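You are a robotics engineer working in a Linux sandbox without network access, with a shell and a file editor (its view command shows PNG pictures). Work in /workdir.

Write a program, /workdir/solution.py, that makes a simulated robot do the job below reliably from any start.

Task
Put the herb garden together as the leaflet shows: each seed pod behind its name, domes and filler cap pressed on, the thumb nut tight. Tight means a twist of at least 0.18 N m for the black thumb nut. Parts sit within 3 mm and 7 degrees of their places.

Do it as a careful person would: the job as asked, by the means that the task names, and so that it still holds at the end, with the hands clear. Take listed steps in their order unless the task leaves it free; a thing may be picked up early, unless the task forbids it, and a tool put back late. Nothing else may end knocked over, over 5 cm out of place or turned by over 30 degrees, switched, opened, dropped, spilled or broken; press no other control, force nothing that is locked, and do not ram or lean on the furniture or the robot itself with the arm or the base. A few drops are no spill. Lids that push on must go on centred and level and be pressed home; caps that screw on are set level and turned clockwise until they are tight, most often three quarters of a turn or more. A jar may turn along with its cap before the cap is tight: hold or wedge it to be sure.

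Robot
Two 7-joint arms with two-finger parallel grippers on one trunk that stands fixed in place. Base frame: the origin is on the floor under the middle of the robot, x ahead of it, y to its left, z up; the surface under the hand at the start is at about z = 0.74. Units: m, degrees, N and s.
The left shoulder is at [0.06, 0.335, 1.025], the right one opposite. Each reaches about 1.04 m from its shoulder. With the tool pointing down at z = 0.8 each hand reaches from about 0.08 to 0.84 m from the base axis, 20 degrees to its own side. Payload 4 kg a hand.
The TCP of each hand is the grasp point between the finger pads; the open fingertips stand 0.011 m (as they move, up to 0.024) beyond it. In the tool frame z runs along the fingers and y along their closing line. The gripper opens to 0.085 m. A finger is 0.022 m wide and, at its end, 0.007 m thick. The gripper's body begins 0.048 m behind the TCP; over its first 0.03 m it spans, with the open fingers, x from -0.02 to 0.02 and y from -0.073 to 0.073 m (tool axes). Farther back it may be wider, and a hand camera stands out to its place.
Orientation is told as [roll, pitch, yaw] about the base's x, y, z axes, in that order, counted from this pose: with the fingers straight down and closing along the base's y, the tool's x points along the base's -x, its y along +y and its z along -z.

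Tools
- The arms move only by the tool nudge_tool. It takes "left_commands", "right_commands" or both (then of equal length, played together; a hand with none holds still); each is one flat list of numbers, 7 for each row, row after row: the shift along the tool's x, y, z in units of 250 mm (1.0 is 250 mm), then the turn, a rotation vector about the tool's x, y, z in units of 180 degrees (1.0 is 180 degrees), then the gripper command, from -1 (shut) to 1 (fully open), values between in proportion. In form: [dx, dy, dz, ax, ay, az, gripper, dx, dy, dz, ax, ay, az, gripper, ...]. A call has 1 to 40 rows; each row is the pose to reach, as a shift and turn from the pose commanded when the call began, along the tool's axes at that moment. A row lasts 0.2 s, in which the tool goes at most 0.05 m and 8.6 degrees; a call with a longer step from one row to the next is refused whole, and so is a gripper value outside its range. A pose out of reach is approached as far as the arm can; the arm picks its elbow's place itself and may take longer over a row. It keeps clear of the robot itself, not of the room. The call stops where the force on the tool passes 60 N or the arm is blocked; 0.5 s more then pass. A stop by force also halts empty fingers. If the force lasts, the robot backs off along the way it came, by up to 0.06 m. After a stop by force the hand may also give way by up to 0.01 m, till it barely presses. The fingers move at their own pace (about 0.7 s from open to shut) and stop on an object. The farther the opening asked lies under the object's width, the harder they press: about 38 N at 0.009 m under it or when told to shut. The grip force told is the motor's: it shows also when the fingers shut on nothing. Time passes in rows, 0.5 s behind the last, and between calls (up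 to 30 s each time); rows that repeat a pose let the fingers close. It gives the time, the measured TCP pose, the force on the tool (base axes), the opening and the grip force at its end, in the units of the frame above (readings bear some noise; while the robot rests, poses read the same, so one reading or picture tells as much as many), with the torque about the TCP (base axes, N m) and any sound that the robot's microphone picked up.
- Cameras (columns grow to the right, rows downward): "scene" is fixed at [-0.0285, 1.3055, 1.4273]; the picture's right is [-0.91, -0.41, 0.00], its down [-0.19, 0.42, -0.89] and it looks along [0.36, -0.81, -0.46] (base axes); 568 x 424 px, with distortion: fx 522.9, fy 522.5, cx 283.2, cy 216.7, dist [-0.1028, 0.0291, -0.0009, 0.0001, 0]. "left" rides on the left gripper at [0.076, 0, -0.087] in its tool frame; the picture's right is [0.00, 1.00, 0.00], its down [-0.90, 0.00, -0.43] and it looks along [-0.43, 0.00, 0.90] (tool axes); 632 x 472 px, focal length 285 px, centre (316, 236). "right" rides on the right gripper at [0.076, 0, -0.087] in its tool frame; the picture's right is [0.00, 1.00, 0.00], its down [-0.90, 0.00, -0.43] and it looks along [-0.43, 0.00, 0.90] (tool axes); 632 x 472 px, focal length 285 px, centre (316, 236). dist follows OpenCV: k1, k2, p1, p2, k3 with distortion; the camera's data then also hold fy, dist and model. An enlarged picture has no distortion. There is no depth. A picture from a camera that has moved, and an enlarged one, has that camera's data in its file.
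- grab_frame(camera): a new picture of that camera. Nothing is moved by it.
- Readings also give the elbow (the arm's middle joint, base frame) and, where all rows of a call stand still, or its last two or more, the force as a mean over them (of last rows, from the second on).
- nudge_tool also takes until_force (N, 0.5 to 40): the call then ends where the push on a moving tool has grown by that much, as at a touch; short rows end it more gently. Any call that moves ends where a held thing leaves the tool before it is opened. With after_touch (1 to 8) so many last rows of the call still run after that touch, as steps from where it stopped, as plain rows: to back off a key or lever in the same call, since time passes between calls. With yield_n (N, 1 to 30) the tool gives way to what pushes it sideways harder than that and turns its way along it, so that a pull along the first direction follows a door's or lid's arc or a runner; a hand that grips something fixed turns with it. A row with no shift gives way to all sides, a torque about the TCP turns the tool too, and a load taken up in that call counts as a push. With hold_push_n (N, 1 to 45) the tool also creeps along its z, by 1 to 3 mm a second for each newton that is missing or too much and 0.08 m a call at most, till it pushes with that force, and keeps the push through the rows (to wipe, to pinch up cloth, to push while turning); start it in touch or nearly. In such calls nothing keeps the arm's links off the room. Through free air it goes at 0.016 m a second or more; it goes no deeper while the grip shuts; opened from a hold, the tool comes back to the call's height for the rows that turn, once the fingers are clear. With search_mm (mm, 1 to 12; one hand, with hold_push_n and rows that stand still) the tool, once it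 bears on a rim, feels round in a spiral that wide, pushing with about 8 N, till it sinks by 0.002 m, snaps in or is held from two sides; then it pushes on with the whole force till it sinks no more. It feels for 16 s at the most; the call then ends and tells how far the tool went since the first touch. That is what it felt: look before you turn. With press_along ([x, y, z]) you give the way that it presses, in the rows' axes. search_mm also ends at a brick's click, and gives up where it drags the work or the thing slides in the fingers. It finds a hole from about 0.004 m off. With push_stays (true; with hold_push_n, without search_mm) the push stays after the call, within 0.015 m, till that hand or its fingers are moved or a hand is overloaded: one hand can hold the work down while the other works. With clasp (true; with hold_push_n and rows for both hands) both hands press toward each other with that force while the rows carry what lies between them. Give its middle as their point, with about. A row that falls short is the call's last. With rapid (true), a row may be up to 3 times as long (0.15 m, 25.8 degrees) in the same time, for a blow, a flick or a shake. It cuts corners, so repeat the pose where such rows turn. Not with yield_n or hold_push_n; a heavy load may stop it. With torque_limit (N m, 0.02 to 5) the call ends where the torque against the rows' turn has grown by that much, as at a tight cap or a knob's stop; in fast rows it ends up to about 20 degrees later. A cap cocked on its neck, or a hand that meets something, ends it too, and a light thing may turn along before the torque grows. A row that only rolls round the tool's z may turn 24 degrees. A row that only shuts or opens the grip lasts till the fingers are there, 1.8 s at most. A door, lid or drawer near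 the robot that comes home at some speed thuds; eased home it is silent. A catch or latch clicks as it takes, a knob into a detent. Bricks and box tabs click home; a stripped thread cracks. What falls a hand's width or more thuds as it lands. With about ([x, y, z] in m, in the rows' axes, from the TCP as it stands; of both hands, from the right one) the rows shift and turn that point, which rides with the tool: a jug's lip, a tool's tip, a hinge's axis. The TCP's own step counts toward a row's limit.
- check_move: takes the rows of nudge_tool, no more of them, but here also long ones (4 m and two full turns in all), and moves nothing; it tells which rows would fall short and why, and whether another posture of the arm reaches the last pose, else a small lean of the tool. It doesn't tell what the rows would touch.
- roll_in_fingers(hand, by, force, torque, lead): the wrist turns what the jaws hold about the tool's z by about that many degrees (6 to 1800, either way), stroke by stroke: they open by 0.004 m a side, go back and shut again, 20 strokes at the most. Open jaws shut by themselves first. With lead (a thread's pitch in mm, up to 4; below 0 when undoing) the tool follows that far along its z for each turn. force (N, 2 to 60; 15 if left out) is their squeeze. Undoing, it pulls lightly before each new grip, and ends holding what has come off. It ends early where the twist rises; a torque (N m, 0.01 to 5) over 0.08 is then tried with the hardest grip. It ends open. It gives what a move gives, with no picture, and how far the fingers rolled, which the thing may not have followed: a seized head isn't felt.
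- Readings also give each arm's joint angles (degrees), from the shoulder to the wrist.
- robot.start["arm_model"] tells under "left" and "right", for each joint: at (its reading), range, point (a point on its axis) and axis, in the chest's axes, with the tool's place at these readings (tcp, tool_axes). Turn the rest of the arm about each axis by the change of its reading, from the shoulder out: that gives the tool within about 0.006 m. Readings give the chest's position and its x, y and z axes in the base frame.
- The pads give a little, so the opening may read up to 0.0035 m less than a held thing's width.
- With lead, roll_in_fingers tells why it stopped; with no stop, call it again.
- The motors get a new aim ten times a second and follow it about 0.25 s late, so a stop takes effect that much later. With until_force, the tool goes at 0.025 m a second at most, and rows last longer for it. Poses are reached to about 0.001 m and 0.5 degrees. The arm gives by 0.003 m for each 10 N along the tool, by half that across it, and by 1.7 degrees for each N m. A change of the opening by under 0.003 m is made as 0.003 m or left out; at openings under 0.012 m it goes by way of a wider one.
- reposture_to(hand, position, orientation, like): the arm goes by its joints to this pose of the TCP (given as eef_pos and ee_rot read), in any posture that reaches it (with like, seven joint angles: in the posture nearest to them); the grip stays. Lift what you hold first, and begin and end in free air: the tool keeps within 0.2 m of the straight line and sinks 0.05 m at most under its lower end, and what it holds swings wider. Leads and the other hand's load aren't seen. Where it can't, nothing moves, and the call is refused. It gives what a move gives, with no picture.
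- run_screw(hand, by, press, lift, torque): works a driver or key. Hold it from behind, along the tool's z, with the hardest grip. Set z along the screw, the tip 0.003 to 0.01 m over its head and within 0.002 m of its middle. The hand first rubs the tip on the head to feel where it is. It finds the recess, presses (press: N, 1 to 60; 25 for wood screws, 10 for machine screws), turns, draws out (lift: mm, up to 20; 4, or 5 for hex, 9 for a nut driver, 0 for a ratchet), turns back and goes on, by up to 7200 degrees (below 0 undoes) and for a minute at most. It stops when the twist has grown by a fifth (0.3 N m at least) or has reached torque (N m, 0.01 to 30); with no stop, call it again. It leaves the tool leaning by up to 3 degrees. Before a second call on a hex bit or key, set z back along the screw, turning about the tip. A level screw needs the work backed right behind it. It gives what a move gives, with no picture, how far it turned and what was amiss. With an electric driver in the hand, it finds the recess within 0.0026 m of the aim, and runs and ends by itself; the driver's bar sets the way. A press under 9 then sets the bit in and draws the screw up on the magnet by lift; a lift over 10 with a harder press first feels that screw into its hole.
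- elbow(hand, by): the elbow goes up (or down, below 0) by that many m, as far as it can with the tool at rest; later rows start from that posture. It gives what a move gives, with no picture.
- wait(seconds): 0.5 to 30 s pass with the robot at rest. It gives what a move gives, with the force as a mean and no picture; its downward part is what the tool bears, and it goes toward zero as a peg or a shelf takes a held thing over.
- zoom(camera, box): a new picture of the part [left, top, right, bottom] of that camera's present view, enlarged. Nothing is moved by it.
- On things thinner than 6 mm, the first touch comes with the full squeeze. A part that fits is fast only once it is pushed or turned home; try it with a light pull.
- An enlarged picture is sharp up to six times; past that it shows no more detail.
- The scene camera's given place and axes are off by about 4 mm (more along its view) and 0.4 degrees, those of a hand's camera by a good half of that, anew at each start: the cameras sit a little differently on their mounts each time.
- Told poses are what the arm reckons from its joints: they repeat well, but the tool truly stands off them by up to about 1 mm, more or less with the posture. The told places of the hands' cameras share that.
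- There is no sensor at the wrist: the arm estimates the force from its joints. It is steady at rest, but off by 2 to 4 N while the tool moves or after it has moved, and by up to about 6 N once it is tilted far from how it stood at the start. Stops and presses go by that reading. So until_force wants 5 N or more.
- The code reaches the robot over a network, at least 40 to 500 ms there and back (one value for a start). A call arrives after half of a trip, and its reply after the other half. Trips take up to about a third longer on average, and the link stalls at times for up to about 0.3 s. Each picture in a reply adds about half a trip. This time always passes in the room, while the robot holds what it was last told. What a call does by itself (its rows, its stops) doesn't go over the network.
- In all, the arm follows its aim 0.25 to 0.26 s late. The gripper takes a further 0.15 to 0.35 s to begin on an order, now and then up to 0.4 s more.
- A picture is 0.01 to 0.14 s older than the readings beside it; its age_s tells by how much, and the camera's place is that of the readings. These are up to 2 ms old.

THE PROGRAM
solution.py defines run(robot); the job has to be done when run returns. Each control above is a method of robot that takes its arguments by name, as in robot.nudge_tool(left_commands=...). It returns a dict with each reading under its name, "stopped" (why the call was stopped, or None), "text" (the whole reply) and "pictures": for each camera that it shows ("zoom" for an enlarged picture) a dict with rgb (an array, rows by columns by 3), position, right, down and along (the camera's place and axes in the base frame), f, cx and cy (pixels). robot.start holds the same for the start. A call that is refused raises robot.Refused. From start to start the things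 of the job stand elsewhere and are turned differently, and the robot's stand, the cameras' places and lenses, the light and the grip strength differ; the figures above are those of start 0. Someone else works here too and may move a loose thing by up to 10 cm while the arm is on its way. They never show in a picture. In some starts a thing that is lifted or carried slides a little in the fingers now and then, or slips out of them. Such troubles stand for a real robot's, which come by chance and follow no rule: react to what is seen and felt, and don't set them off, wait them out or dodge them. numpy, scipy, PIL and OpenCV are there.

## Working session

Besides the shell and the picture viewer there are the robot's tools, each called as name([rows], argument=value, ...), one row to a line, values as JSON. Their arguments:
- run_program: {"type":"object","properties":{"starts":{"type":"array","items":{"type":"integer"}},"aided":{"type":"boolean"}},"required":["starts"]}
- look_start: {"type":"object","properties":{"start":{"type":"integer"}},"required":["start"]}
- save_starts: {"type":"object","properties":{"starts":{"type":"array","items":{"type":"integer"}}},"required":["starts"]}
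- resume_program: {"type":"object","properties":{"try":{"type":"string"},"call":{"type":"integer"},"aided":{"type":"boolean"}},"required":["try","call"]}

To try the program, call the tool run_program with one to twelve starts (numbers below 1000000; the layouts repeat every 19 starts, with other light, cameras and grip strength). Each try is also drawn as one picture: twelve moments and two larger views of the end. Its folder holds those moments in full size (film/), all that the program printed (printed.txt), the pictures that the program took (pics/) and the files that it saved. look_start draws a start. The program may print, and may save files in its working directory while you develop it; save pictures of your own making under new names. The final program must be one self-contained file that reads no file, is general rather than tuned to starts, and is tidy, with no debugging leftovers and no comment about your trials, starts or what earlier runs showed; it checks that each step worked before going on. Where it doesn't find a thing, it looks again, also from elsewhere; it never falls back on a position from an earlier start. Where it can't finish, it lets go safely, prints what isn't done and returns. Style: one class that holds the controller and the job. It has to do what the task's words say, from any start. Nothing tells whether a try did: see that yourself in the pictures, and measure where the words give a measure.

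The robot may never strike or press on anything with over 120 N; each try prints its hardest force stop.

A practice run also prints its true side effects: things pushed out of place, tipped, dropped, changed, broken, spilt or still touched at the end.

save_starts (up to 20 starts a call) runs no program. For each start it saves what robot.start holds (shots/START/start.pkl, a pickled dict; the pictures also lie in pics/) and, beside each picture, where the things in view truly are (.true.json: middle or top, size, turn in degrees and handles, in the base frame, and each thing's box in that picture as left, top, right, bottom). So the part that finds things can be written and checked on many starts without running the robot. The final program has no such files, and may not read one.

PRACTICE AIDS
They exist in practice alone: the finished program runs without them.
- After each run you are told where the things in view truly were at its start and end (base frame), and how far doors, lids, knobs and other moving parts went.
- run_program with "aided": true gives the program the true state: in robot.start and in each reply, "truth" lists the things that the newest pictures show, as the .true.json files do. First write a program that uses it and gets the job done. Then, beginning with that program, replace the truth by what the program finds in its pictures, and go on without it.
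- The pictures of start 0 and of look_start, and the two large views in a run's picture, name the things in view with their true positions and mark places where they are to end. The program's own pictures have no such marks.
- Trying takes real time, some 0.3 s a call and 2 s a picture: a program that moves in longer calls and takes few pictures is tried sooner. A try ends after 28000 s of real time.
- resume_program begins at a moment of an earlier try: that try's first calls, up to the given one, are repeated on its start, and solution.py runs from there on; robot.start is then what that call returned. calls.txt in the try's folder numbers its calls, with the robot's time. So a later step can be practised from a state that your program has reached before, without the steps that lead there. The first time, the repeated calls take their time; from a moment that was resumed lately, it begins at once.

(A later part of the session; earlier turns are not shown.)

View /workdir/v/all_scene0.png

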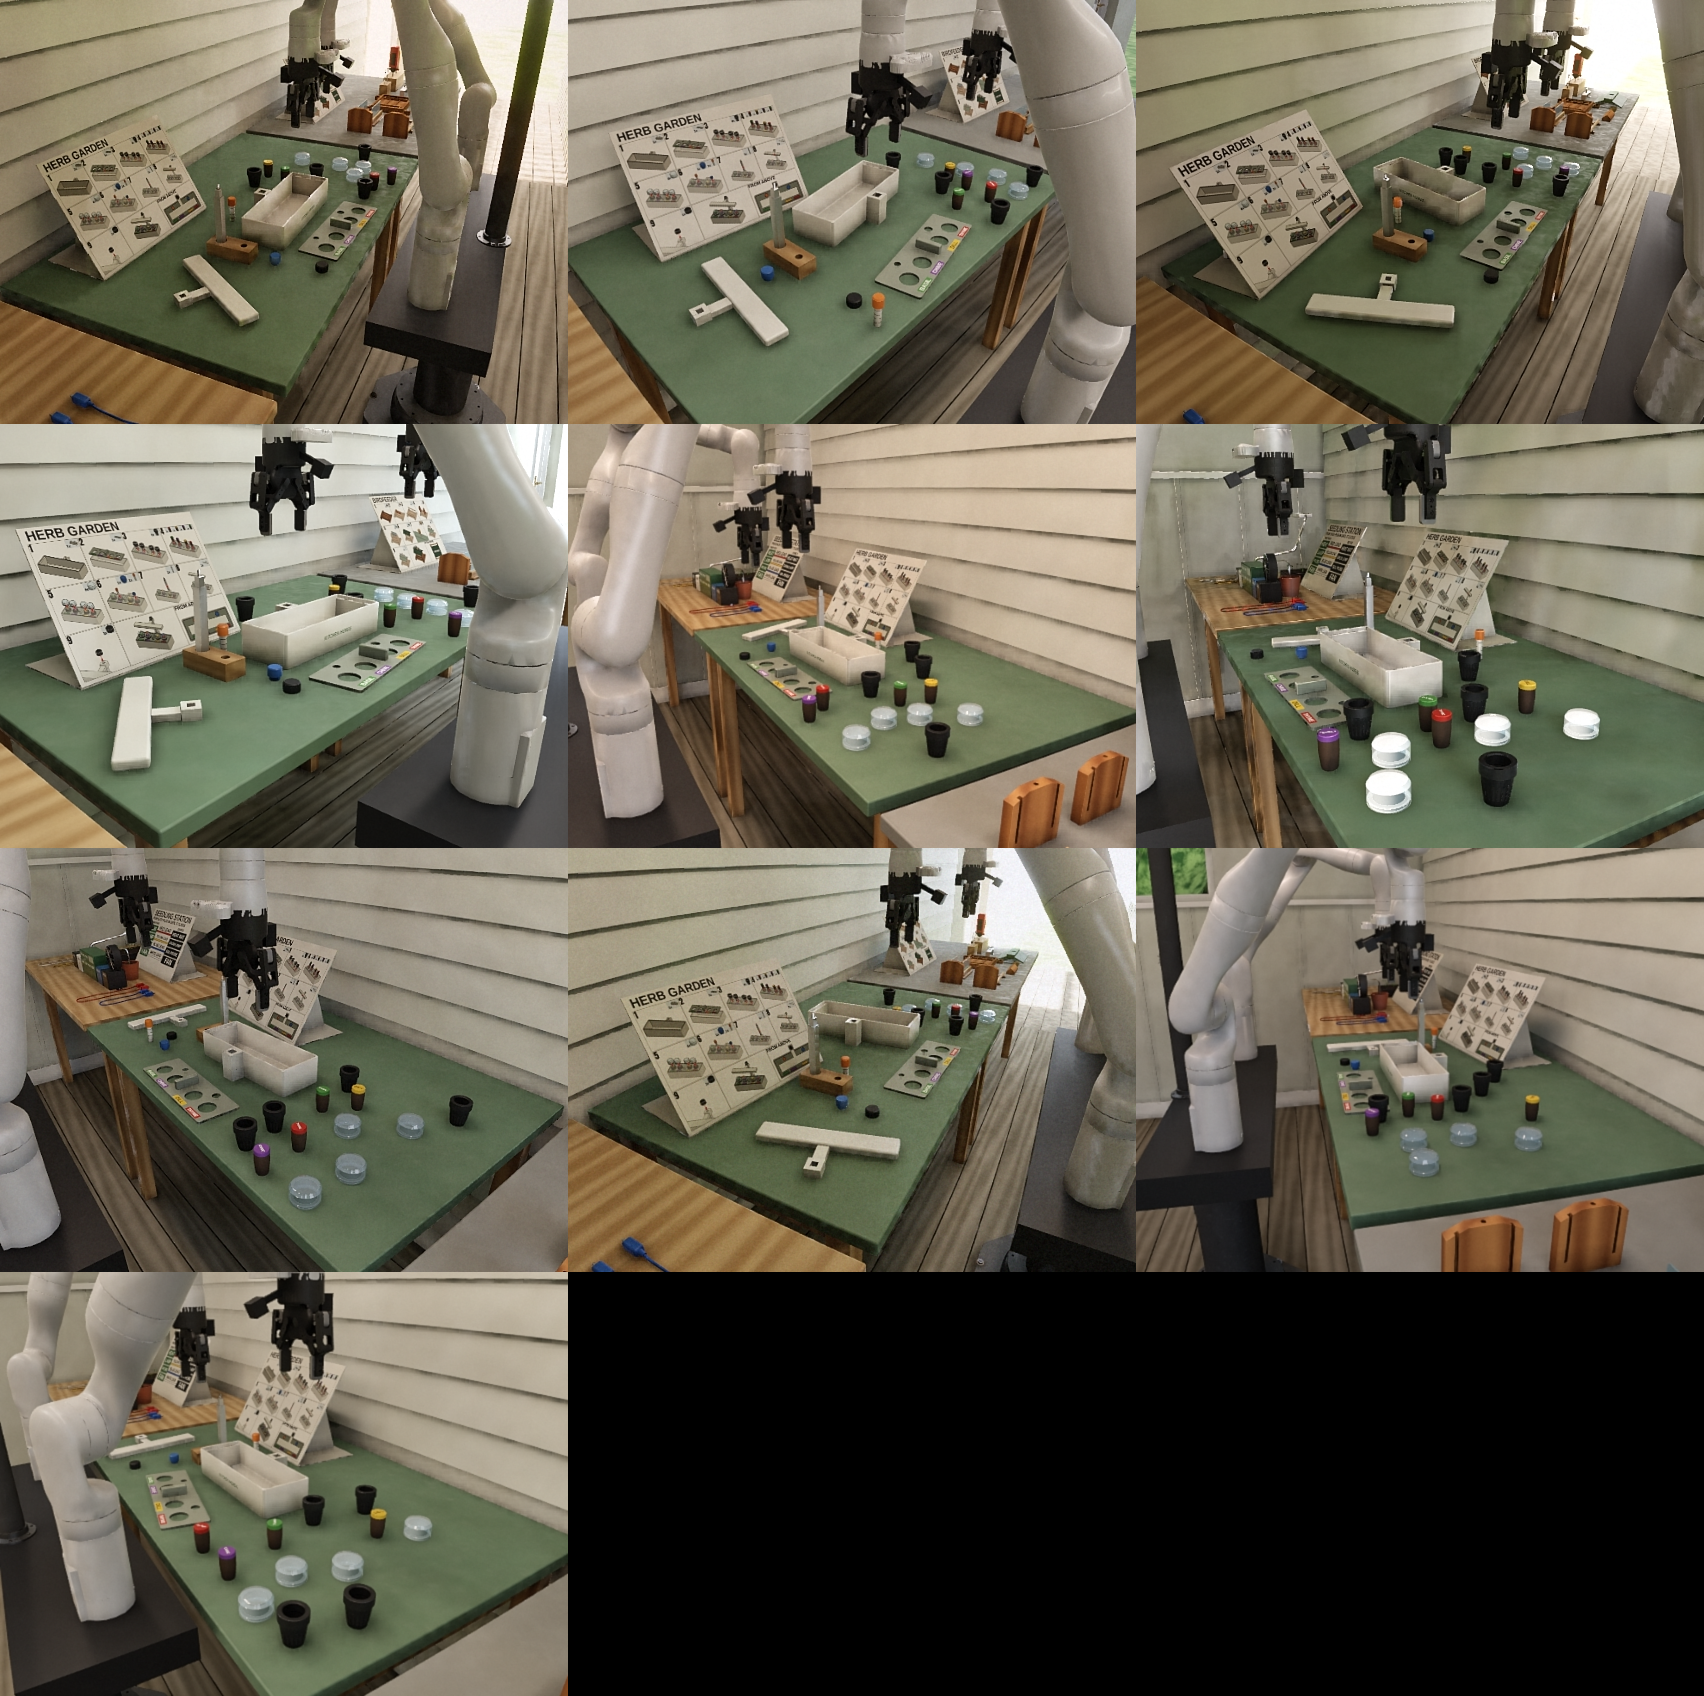

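View /workdir/v/all_left0.png

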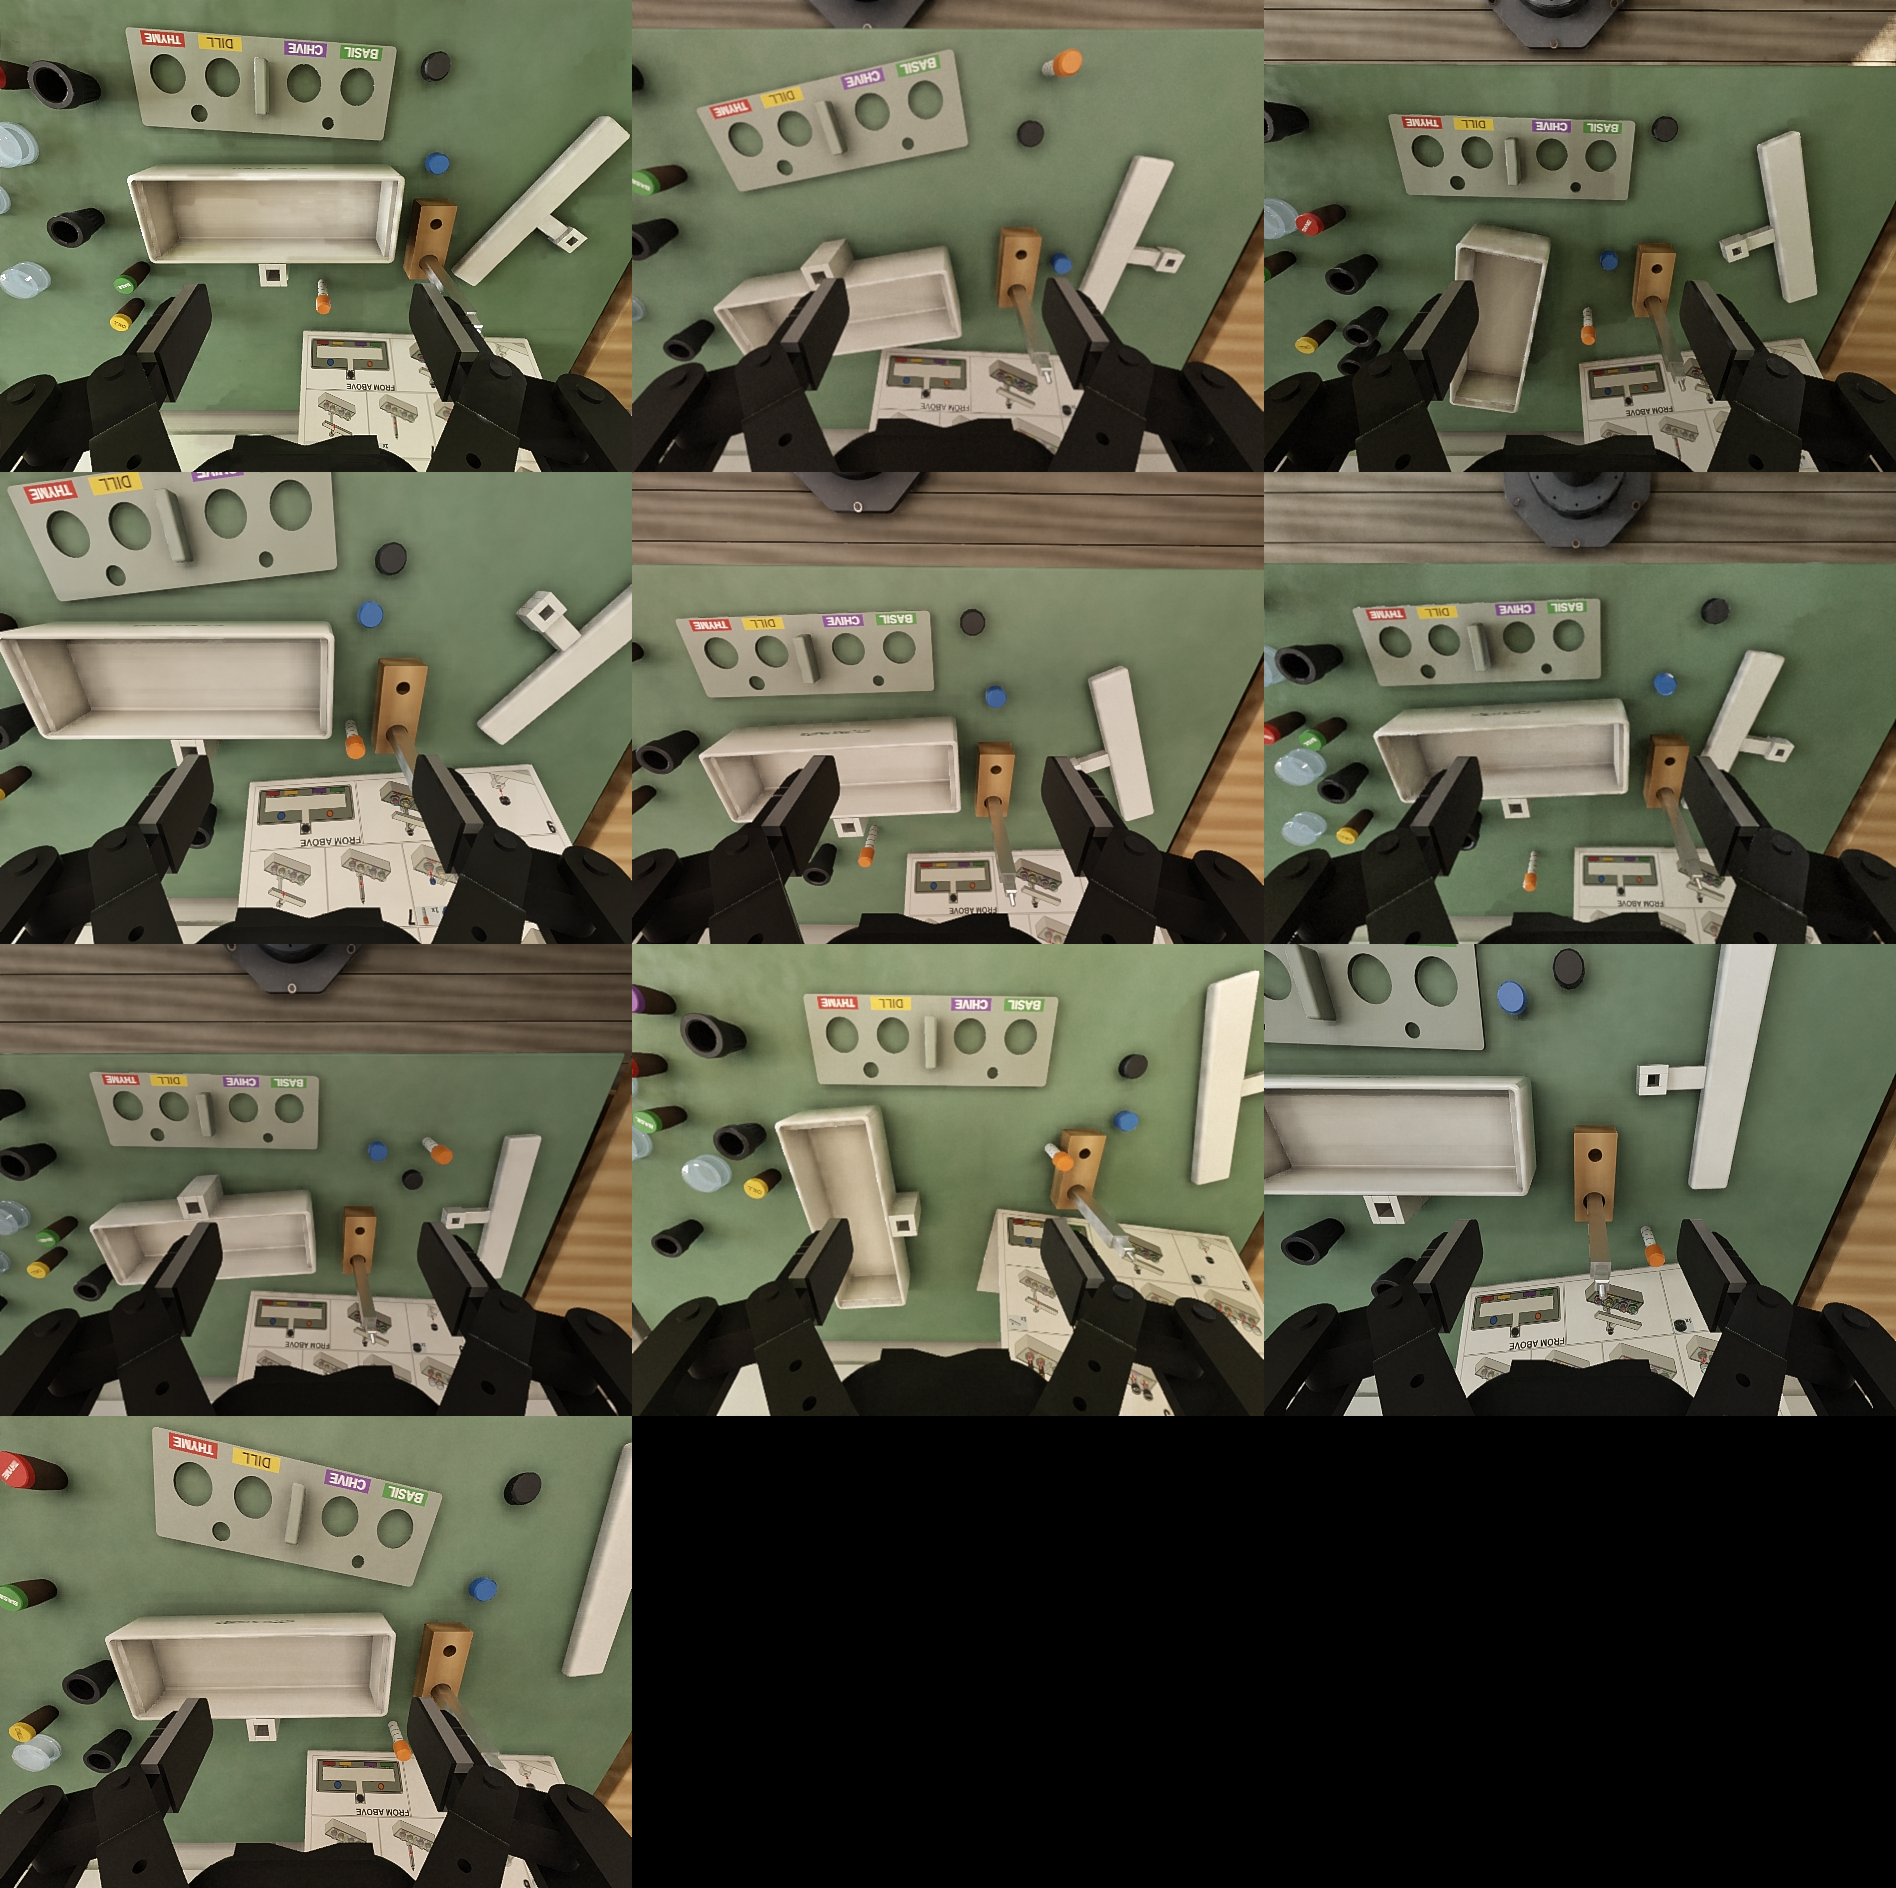

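View /workdir/v/all_left1.png

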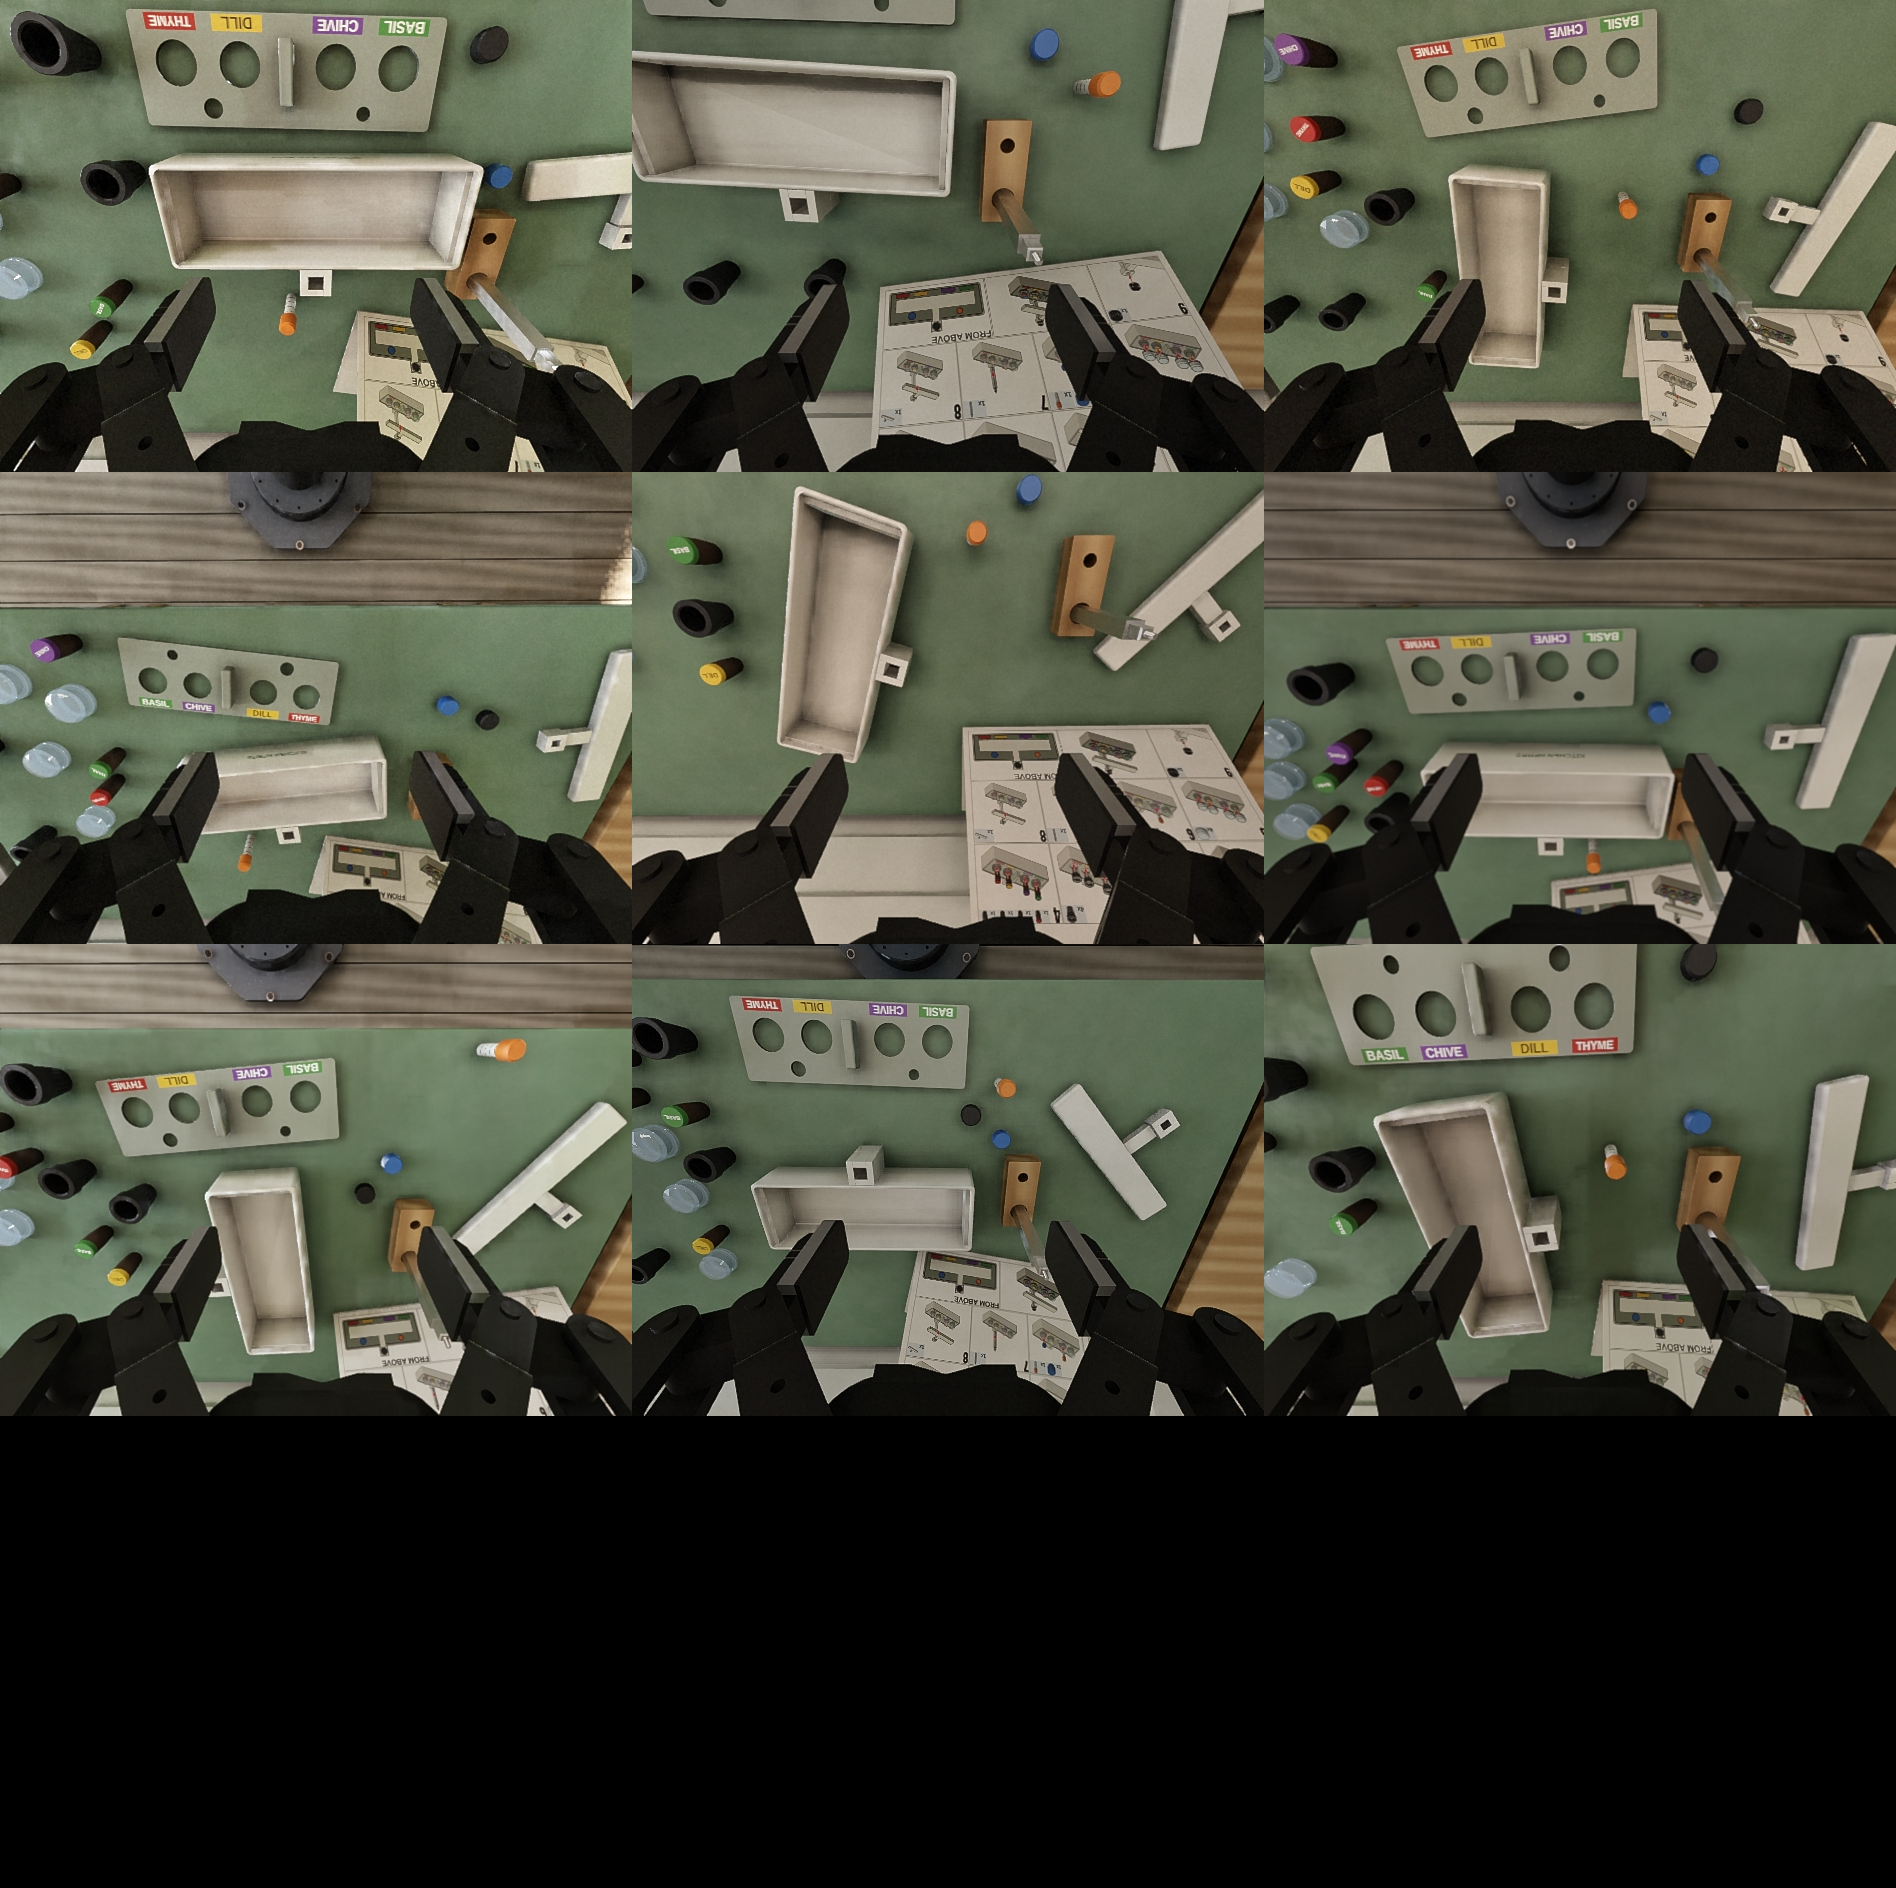

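```bash
cd /workdir; python3 -c "
import json,pickle
for i in range(19):
    T={}
    d=pickle.load(open(f'shots/{i}/start.pkl','rb'))
    print('==',i,d['left_eef_pos'],d['left_ee_rot'],d['right_eef_pos'],d['chest position'],d['pictures']['left']['f'],d['pictures']['left']['rgb'].shape,d['pictures']['scene']['position'], 'dist' in d['pictures']['left'])
    seen=set();s=''
    for c in ['scene','left','right']:
        for t in json.load(open(f'shots/{i}/pics/000_{c}.true.json'))['things']:
            k=(t['name'],tuple(t['centre']))
            if k in seen: continue
            seen.add(k)
            n=t['name'].split()[-1] if 'pod' not in t['name'] else t['name'].split()[1]
            s+=f\"{n}({t['centre'][0]},{t['centre'][1]}\"+(f\",{t['yaw']:.0f},z{t['foot_top_z'][0]}\" if n in('trough','deck','hood','post') else '')+') '
    print(s)
"
```

```text
== 0 [0.4267, 0.1724, 1.0584] [0.0, 0.0, 0.1] [0.5109, -0.1854, 1.0263] [-0.0, -0.0001, 1.0249] 284.8 (472, 632, 3) [-0.0285  1.3055  1.4273] False
trough(0.508,0.116,-90,z0.74) deck(0.336,0.11,-93,z0.74) basket(0.421,-0.404) basil(0.598,-0.109) basket(0.51,-0.161) chive(0.283,-0.244) basket(0.679,-0.051) dill(0.672,-0.137) basket(0.335,-0.111) thyme(0.324,-0.18) dipstick(0.628,0.187) post(0.57,0.345,-90,z0.746) hood(0.517,0.524,-32,z0.74) dome(0.403,-0.23) dome(0.396,-0.306) dome(0.477,-0.302) 
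== 1 [0.4873, 0.2402, 1.0327] [0.0, 0.0, 0.0] [0.5126, -0.1797, 1.0388] [-0.0001, -0.0002, 1.0248] 284.8 (472, 632, 3) [0.0223 0.8224 1.3289] False
trough(0.679,0.087,101,z0.74) deck(0.443,0.103,-79,z0.74) basket(0.407,-0.395) basil(0.501,-0.119) basket(0.581,-0.168) chive(0.54,-0.234) basket(0.387,-0.13) dill(0.605,-0.244) basket(0.769,-0.181) thyme(0.454,-0.214) dipstick(0.38,0.358) post(0.67,0.345,-90,z0.746) hood(0.623,0.526,-8,z0.74) dome(0.41,-0.303) dome(0.497,-0.344) dome(0.593,-0.318) 
== 2 [0.4532, 0.0786, 1.0542] [0.0, 0.0, -0.1] [0.4663, -0.2802, 1.0449] [-0.0, -0.0, 1.0246] 284.8 (472, 632, 3) [0.1771 0.8385 1.283 ] False
trough(0.714,-0.075,167,z0.74) deck(0.452,-0.009,-91,z0.74) basket(0.617,-0.264) basil(0.607,-0.388) basket(0.721,-0.277) chive(0.413,-0.375) basket(0.796,-0.312) dill(0.747,-0.374) basket(0.401,-0.289) thyme(0.529,-0.281) dipstick(0.714,0.093) post(0.67,0.195,-90,z0.746) hood(0.566,0.359,-156,z0.74) dome(0.41,-0.464) dome(0.503,-0.474) dome(0.535,-0.368) 
== 3 [0.5079, 0.1907, 1.0026] [-0.1, 0.1, 0.1] [0.4291, -0.1659, 1.0544] [0.0, -0.0001, 1.0248] 284.8 (472, 632, 3) [-0.0965  0.8928  1.1044] False
trough(0.563,0.045,-90,z0.74) deck(0.394,0.053,-84,z0.74) basket(0.414,-0.497) basil(0.488,-0.174) basket(0.783,0.015) chive(0.339,-0.206) basket(0.769,-0.368) dill(0.706,-0.251) basket(0.607,-0.2) thyme(0.47,-0.283) dipstick(0.623,0.239) post(0.62,0.295,-90,z0.746) hood(0.502,0.483,143,z0.74) dome(0.359,-0.314) dome(0.455,-0.368) dome(0.546,-0.373) 
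== 4 [0.4721, 0.2691, 1.0283] [-0.1, -0.1, 0.1] [0.4471, -0.1068, 1.106] [-0.0, 0.0001, 1.0248] 284.8 (472, 632, 3) [ 0.0162 -1.1187  1.2132] False
trough(0.674,0.126,-86,z0.74) deck(0.498,0.095,-88,z0.74) basket(0.584,-0.431) basil(0.657,-0.201) basket(0.869,0.051) chive(0.439,-0.18) basket(0.815,-0.076) dill(0.728,-0.223) basket(0.628,-0.119) thyme(0.491,-0.138) dipstick(0.812,0.144) post(0.72,0.345,-90,z0.746) hood(0.659,0.509,-156,z0.74) dome(0.473,-0.323) dome(0.568,-0.272) dome(0.646,-0.293) 
== 5 [0.3757, 0.0118, 1.0427] [0.0, -0.1, -0.1] [0.4741, -0.3789, 1.0801] [-0.0001, 0.0, 1.0249] 284.8 (472, 632, 3) [ 0.1293 -1.0483  1.0995] False
trough(0.555,-0.088,-87,z0.74) deck(0.388,-0.121,-88,z0.74) basket(0.403,-0.334) basil(0.511,-0.361) basket(0.484,-0.585) chive(0.329,-0.409) basket(0.599,-0.361) dill(0.698,-0.379) basket(0.704,-0.185) thyme(0.501,-0.421) dipstick(0.801,-0.079) post(0.62,0.145,-90,z0.746) hood(0.543,0.273,-10,z0.74) dome(0.415,-0.427) dome(0.366,-0.525) dome(0.583,-0.438) 
== 6 [0.4539, 0.074, 1.0735] [0.0, 0.0, 0.0] [0.4723, -0.354, 1.0378] [-0.0, 0.0002, 1.0247] 284.8 (472, 632, 3) [ 0.072  -0.9568  1.2773] False
trough(0.65,-0.098,95,z0.74) deck(0.469,-0.082,-91,z0.74) basket(0.451,-0.364) basil(0.659,-0.358) basket(0.531,-0.351) chive(0.431,-0.445) basket(0.853,-0.579) dill(0.726,-0.402) basket(0.771,-0.33) thyme(0.527,-0.434) dipstick(0.514,0.243) post(0.72,0.145,-90,z0.746) hood(0.645,0.354,-177,z0.74) dome(0.448,-0.545) dome(0.551,-0.55) dome(0.643,-0.452) 
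== 7 [0.5417, 0.0479, 1.0675] [0.0, 0.0, 0.0] [0.5049, -0.4553, 1.0843] [-0.0, 0.0, 1.0249] 284.8 (472, 632, 3) [0.1919 0.9562 1.2363] False
trough(0.711,-0.078,4,z0.74) deck(0.463,0.027,-91,z0.74) basket(0.456,-0.234) basil(0.557,-0.348) basket(0.452,-0.489) chive(0.418,-0.307) basket(0.586,-0.243) dill(0.656,-0.233) basket(0.757,-0.403) thyme(0.488,-0.347) dipstick(0.609,0.205) post(0.67,0.245,-90,z0.746) hood(0.516,0.464,16,z0.74) dome(0.391,-0.405) dome(0.507,-0.415) dome(0.597,-0.435) 
== 8 [0.514, 0.1763, 1.0009] [0.0, 0.0, 0.0] [0.4752, -0.2638, 1.0279] [0.0002, -0.0001, 1.0248] 284.8 (472, 632, 3) [ 0.2299 -1.3695  1.2062] False
trough(0.549,-0.045,-90,z0.74) deck(0.386,-0.084,-92,z0.74) basket(0.399,-0.29) basil(0.469,-0.278) basket(0.754,-0.094) chive(0.373,-0.36) basket(0.598,-0.275) dill(0.733,-0.37) basket(0.682,-0.187) thyme(0.529,-0.312) dipstick(0.686,0.273) post(0.62,0.195,-90,z0.746) hood(0.474,0.304,-178,z0.74) dome(0.44,-0.537) dome(0.444,-0.438) dome(0.549,-0.437) 
== 9 [0.3755, 0.0192, 1.0201] [0.0, 0.0, -0.1] [0.4256, -0.3378, 1.0761] [-0.0, 0.0003, 1.0246] 284.8 (472, 632, 3) [-0.017  -0.9874  1.2076] False
trough(0.495,-0.052,-89,z0.74) deck(0.298,-0.001,-101,z0.74) basket(0.501,-0.283) basil(0.381,-0.324) basket(0.37,-0.58) chive(0.261,-0.368) basket(0.268,-0.561) dill(0.576,-0.398) basket(0.629,-0.302) thyme(0.259,-0.263) dipstick(0.603,0.145) post(0.52,0.195,-90,z0.746) hood(0.362,0.425,7,z0.74) dome(0.256,-0.475) dome(0.351,-0.429) dome(0.442,-0.469) 
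== 10 [0.528, 0.1293, 1.003] [0.0, -0.1, 0.0] [0.4156, -0.1968, 1.0928] [0.0, 0.0, 1.0246] 284.8 (472, 632, 3) [-0.0941  1.3514  1.3313] False
trough(0.588,0.13,-90,z0.74) deck(0.43,0.1,-91,z0.74) basket(0.535,-0.095) basil(0.703,-0.154) basket(0.784,-0.401) chive(0.429,-0.239) basket(0.41,-0.111) dill(0.782,-0.208) basket(0.46,-0.413) thyme(0.548,-0.251) dipstick(0.722,0.094) post(0.67,0.345,-90,z0.746) hood(0.567,0.529,-85,z0.74) dome(0.428,-0.331) dome(0.513,-0.333) dome(0.591,-0.313) 
== 11 [0.5381, 0.0763, 1.0227] [0.1, 0.1, 0.0] [0.4443, -0.3132, 1.0818] [0.0001, -0.0001, 1.0248] 284.8 (472, 632, 3) [ 0.0912 -1.4056  1.1754] False
trough(0.506,-0.083,-93,z0.74) deck(0.332,-0.072,-92,z0.74) basket(0.316,-0.345) basil(0.401,-0.375) basket(0.47,-0.307) chive(0.383,-0.311) basket(0.688,-0.092) dill(0.711,-0.404) basket(0.691,-0.253) thyme(0.306,-0.41) dipstick(0.447,0.228) post(0.57,0.145,-90,z0.746) hood(0.368,0.373,9,z0.74) dome(0.349,-0.577) dome(0.385,-0.446) dome(0.487,-0.498) 
== 12 [0.4319, 0.1579, 1.068] [0.0, 0.0, 0.0] [0.4258, -0.1719, 1.0753] [0.0001, 0.0001, 1.0247] 284.8 (472, 632, 3) [0.1158 1.0028 1.1705] False
trough(0.607,0.059,-5,z0.74) deck(0.33,0.095,-83,z0.74) basket(0.497,-0.436) basil(0.63,-0.086) basket(0.49,-0.111) chive(0.306,-0.159) basket(0.684,-0.249) dill(0.46,-0.209) basket(0.689,-0.372) thyme(0.388,-0.178) dipstick(0.485,0.221) post(0.57,0.345,-90,z0.746) hood(0.513,0.504,168,z0.74) dome(0.307,-0.243) dome(0.396,-0.299) dome(0.537,-0.207) 
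== 13 [0.374, 0.046, 1.06] [0.0, 0.0, 0.1] [0.5265, -0.3243, 1.002] [-0.0001, -0.0002, 1.0248] 284.8 (472, 632, 3) [0.3762 1.328  1.4526] False
trough(0.635,-0.007,-84,z0.74) deck(0.449,-0.082,83,z0.74) basket(0.439,-0.503) basil(0.575,-0.292) basket(0.556,-0.497) chive(0.385,-0.299) basket(0.872,-0.335) dill(0.736,-0.292) basket(0.762,-0.489) thyme(0.631,-0.309) dipstick(0.779,-0.085) post(0.67,0.245,-90,z0.746) hood(0.542,0.482,-172,z0.74) dome(0.475,-0.326) dome(0.444,-0.414) dome(0.579,-0.405) 
== 14 [0.5428, -0.0305, 1.0905] [0.0, -0.1, 0.0] [0.3755, -0.4974, 1.0133] [0.0001, -0.0, 1.0249] 284.8 (472, 632, 3) [-0.1698 -0.8518  1.2947] False
trough(0.569,-0.164,-18,z0.74) deck(0.264,-0.057,-84,z0.74) basket(0.261,-0.615) basil(0.446,-0.344) basket(0.573,-0.642) chive(0.299,-0.396) basket(0.311,-0.275) dill(0.599,-0.363) basket(0.523,-0.358) thyme(0.247,-0.385) dipstick(0.431,0.001) post(0.52,0.145,-90,z0.746) hood(0.51,0.324,-40,z0.74) dome(0.247,-0.462) dome(0.374,-0.451) dome(0.454,-0.465) 
== 15 [0.3754, 0.026, 1.0211] [0.0, 0.0, 0.0] [0.5241, -0.3444, 1.0088] [0.0, -0.0001, 1.0246] 284.8 (472, 632, 3) [0.1451 0.8023 1.2764] False
trough(0.61,-0.018,-91,z0.74) deck(0.421,-0.061,-88,z0.74) basket(0.423,-0.295) basil(0.568,-0.334) basket(0.532,-0.539) chive(0.518,-0.297) basket(0.644,-0.277) dill(0.668,-0.383) basket(0.833,-0.347) thyme(0.575,-0.265) dipstick(0.722,0.047) post(0.67,0.195,-90,z0.746) hood(0.512,0.362,-176,z0.74) dome(0.407,-0.44) dome(0.517,-0.414) dome(0.593,-0.443) 
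== 16 [0.4359, 0.1457, 1.0506] [0.0, 0.0, 0.0] [0.5151, -0.171, 1.0288] [-0.0, -0.0001, 1.0248] 284.8 (472, 632, 3) [-0.086   0.8628  1.1416] False
trough(0.694,0.051,-176,z0.74) deck(0.44,0.015,-85,z0.74) basket(0.569,-0.123) basil(0.642,-0.209) basket(0.528,-0.205) chive(0.454,-0.293) basket(0.401,-0.196) dill(0.698,-0.176) basket(0.73,-0.092) thyme(0.506,-0.272) dipstick(0.365,0.354) post(0.67,0.295,-90,z0.746) hood(0.577,0.499,-34,z0.74) dome(0.481,-0.456) dome(0.446,-0.364) dome(0.532,-0.345) 
== 17 [0.4414, 0.1268, 1.096] [0.1, 0.1, -0.1] [0.4738, -0.3384, 1.0107] [0.0001, 0.0, 1.0248] 284.8 (472, 632, 3) [0.3337 1.0162 1.2084] False
trough(0.595,0.001,90,z0.74) deck(0.368,-0.005,-92,z0.74) basket(0.362,-0.241) basil(0.459,-0.253) basket(0.534,-0.242) chive(0.384,-0.326) basket(0.771,-0.171) dill(0.682,-0.296) basket(0.742,-0.438) thyme(0.438,-0.337) dipstick(0.418,0.201) post(0.62,0.245,-90,z0.746) hood(0.508,0.421,44,z0.74) dome(0.361,-0.401) dome(0.509,-0.337) dome(0.603,-0.321) 
== 18 [0.5369, 0.0797, 1.0012] [0.0, 0.1, -0.1] [0.4467, -0.3106, 1.0956] [0.0002, -0.0001, 1.0247] 284.8 (472, 632, 3) [0.3281 0.9731 1.2286] False
trough(0.678,-0.027,7,z0.74) deck(0.422,-0.021,92,z0.74) basket(0.394,-0.507) basil(0.665,-0.219) basket(0.491,-0.251) chive(0.39,-0.264) basket(0.593,-0.203) dill(0.811,-0.188) basket(0.72,-0.509) thyme(0.569,-0.318) dipstick(0.583,0.119) post(0.67,0.245,-90,z0.746) hood(0.625,0.446,13,z0.74) dome(0.4,-0.347) dome(0.473,-0.464) dome(0.592,-0.458) 
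```

```bash
cd /workdir; cat > solution.py <<'EOF'
import numpy as np
from PIL import Image
def run(robot):
    print([k for k in robot.start])
    print(robot.start.get('truth'))
    print([a for a in dir(robot) if not a.startswith('__')])
    for i,b in enumerate([[0,70,260,280],[10,85,110,160],[90,80,210,160],[30,140,130,215],[110,125,230,205],[50,195,150,270],[130,170,250,250]]):
        r=robot.zoom(camera='scene',box=b)
        p=r['pictures']['zoom']
        print({k:(v.shape if k=='rgb' else v) for k,v in p.items()})
        Image.fromarray(p['rgb']).save(f'z{i}.png')
    print(r['text'])
EOF
```

```text
(no output)
```

run_program(starts=[3], aided=true)

```text
start 3: the program ran to its end; ended at 5 s after 7 calls; force stops 0; side effects: none; picture: runs/002_start3/film.png
truly, at the start (base frame, m): herb trough middle [0.563, 0.045, 0.776], turned -90.0 degrees; grey planter deck middle [0.394, 0.053, 0.755], turned -84.0 degrees; net basket middle [0.414, -0.497, 0.768], turned 133.0 degrees; green basil pod middle [0.488, -0.174, 0.767], turned -73.0 degrees; net basket middle [0.783, 0.015, 0.768], turned 66.0 degrees; purple chive pod middle [0.339, -0.206, 0.767], turned -31.0 degrees; net basket middle [0.769, -0.368, 0.768], turned 70.0 degrees; yellow dill pod middle [0.706, -0.251, 0.767], turned -107.0 degrees; net basket middle [0.607, -0.2, 0.768], turned -134.0 degrees; red thyme pod middle [0.47, -0.283, 0.767], turned 131.0 degrees; orange dipstick middle [0.623, 0.239, 0.775], turned -139.0 degrees; lamp post middle [0.62, 0.295, 0.836], turned -90.0 degrees; white lamp hood middle [0.502, 0.483, 0.75], turned 143.0 degrees; clear dome middle [0.359, -0.314, 0.758], turned -65.0 degrees; clear dome middle [0.455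, -0.368, 0.758], turned 50.0 degrees; clear dome middle [0.546, -0.373, 0.758], turned -101.0 degrees
truly, at the end (base frame, m): herb trough middle [0.563, 0.045, 0.776], turned -90.0 degrees; grey planter deck middle [0.394, 0.053, 0.755], turned -84.0 degrees; net basket middle [0.414, -0.497, 0.768], turned 133.0 degrees; green basil pod middle [0.488, -0.174, 0.767], turned -73.0 degrees; net basket middle [0.783, 0.015, 0.768], turned 66.0 degrees; purple chive pod middle [0.339, -0.206, 0.767], turned -31.0 degrees; net basket middle [0.769, -0.368, 0.768], turned 70.0 degrees; yellow dill pod middle [0.706, -0.251, 0.767], turned -107.0 degrees; net basket middle [0.607, -0.2, 0.768], turned -134.0 degrees; red thyme pod middle [0.47, -0.283, 0.767], turned 131.0 degrees; orange dipstick middle [0.623, 0.239, 0.775], turned -139.0 degrees; lamp post middle [0.62, 0.295, 0.836], turned -90.0 degrees; white lamp hood middle [0.502, 0.483, 0.75], turned 143.0 degrees; clear dome middle [0.359, -0.314, 0.758], turned -65.0 degrees; clear dome middle [0.455, -0.368, 0.758], turned 50.0 degrees; clear dome middle [0.546, -0.373, 0.758], turned -101.0 degrees
z': [0.746, 0.927]}, {'name': 'white lamp hood', 'centre': [0.502, 0.483, 0.75], 'size': [0.28, 0.123, 0.02], 'yaw': 143.0, 'tilt': 0, 'foot_top_z': [0.74, 0.76]}, {'name': 'clear dome', 'centre': [0.359, -0.314, 0.758], 'size': [0.055, 0.055, 0.036], 'yaw': -65.0, 'tilt': 0, 'foot_top_z': [0.74, 0.776]}, {'name': 'clear dome', 'centre': [0.455, -0.368, 0.758], 'size': [0.055, 0.055, 0.036], 'yaw': 50.0, 'tilt': 0, 'foot_top_z': [0.74, 0.776]}, {'name': 'clear dome', 'centre': [0.546, -0.373, 0.758], 'size': [0.055, 0.055, 0.036], 'yaw': -101.0, 'tilt': 0, 'foot_top_z': [0.74, 0.776]}]
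['Refused', '_answer', '_n', 'start']
{'position': array([-0.0965,  0.8928,  1.1044]), 'right': array([-0.757 , -0.6534,  0.    ]), 'down': array([-0.2065,  0.2392, -0.9487]), 'along': array([ 0.6199, -0.7182, -0.3161]), 'f': 1012.3, 'cx': 590.7, 'cy': 294.3, 'age_s': 0.028, 'rgb': (421, 568, 3)}
{'position': array([-0.0965,  0.8928,  1.1044]), 'right': array([-0.757 , -0.6534,  0.    ]), 'down': array([-0.2065,  0.2392, -0.9487]), 'along': array([ 0.6199, -0.7182, -0.3161]), 'f': 2773.2, 'cx': 1497.9, 'cy': 723.5, 'age_s': 0.031, 'rgb': (421, 568, 3)}
{'position': array([-0.0965,  0.8928,  1.1044]), 'right': array([-0.757 , -0.6534,  0.    ]), 'down': array([-0.2065,  0.2392, -0.9487]), 'along': array([ 0.6199, -0.7182, -0.3161]), 'f': 2400.8, 'cx': 905.1, 'cy': 661.6, 'age_s': 0.044, 'rgb': (421, 568, 3)}
{'position': array([-0.0965,  0.8928,  1.1044]), 'right': array([-0.757 , -0.6534,  0.    ]), 'down': array([-0.2065,  0.2392, -0.9487]), 'along': array([ 0.6199, -0.7182, -0.3161]), 'f': 2823.4, 'cx': 1402.6, 'cy': 427.3, 'age_s': 0.034, 'rgb': (421, 568, 3)}
{'position': array([-0.0965,  0.8928,  1.1044]), 'right': array([-0.757 , -0.6534,  0.    ]), 'down': array([-0.2065,  0.2392, -0.9487]), 'along': array([ 0.6199, -0.7182, -0.3161]), 'f': 2428.0, 'cx': 815.4, 'cy': 453.5, 'age_s': 0.033, 'rgb': (421, 568, 3)}
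{'position': array([-0.0965,  0.8928,  1.1044]), 'right': array([-0.757 , -0.6534,  0.    ]), 'down': array([-0.2065,  0.2392, -0.9487]), 'along': array([ 0.6199, -0.7182, -0.3161]), 'f': 2851.6, 'cx': 1299.1, 'cy': 121.8, 'age_s': 0.036, 'rgb': (421, 568, 3)}
{'position': array([-0.0965,  0.8928,  1.1044]), 'right': array([-0.757 , -0.6534,  0.    ]), 'down': array([-0.2065,  0.2392, -0.9487]), 'along': array([ 0.6199, -0.7182, -0.3161]), 'f': 2445.4, 'cx': 723.2, 'cy': 242.1, 'age_s': 0.016, 'rgb': (421, 568, 3)}
4.68 times; it has an f, cx and cy of its own
```

```bash
cd /workdir; ls -R runs/002_start3; cat runs/002_start3/calls.txt; cat > mont.py <<'EOF'
import sys
from PIL import Image
def mont(files,out,n=3,rot=0,sc=1):
    ims=[Image.open(f).convert('RGB').rotate(rot,expand=True) for f in files]
    if sc!=1: ims=[i.resize((int(i.width*sc),int(i.height*sc)),Image.LANCZOS) for i in ims]
    w=max(i.width for i in ims);h=max(i.height for i in ims)
    W=Image.new('RGB',(w*min(n,len(ims)),h*((len(ims)+n-1)//n)))
    for i,im in enumerate(ims): W.paste(im,((i%n)*w,(i//n)*h))
    W.save(out)
if __name__=='__main__':
    mont(sys.argv[5:],sys.argv[1],int(sys.argv[2]),int(sys.argv[3]),float(sys.argv[4]))
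EOF
python3 mont.py v/a.png 3 0 1 $(find runs/002_start3 -name 'z?.png' | sort)
```

```text
runs/002_start3:
calls.txt
film
film.png
pics
printed.txt
solution.py
z0.png
z1.png
z2.png
z3.png
z4.png
z5.png
z6.png

runs/002_start3/film:
00_0s.png
01_0s.png
02_0s.png
03_0s.png
04_0s.png
05_0s.png
06_5s.png
07_5s.png
08_5s.png
09_5s.png
10_5s.png
11_5s.png

runs/002_start3/pics:
000_left.json
000_left.png
000_right.json
000_right.png
000_scene.json
000_scene.png
001_zoom.json
001_zoom.png
002_zoom.json
002_zoom.png
003_zoom.json
003_zoom.png
004_zoom.json
004_zoom.png
005_zoom.json
005_zoom.png
006_zoom.json
006_zoom.png
007_zoom.json
007_zoom.png
1 0.2 s zoom
2 0.9 s zoom
3 1.6 s zoom
4 2.4 s zoom
5 3.1 s zoom
6 3.8 s zoom
7 4.5 s zoom
```

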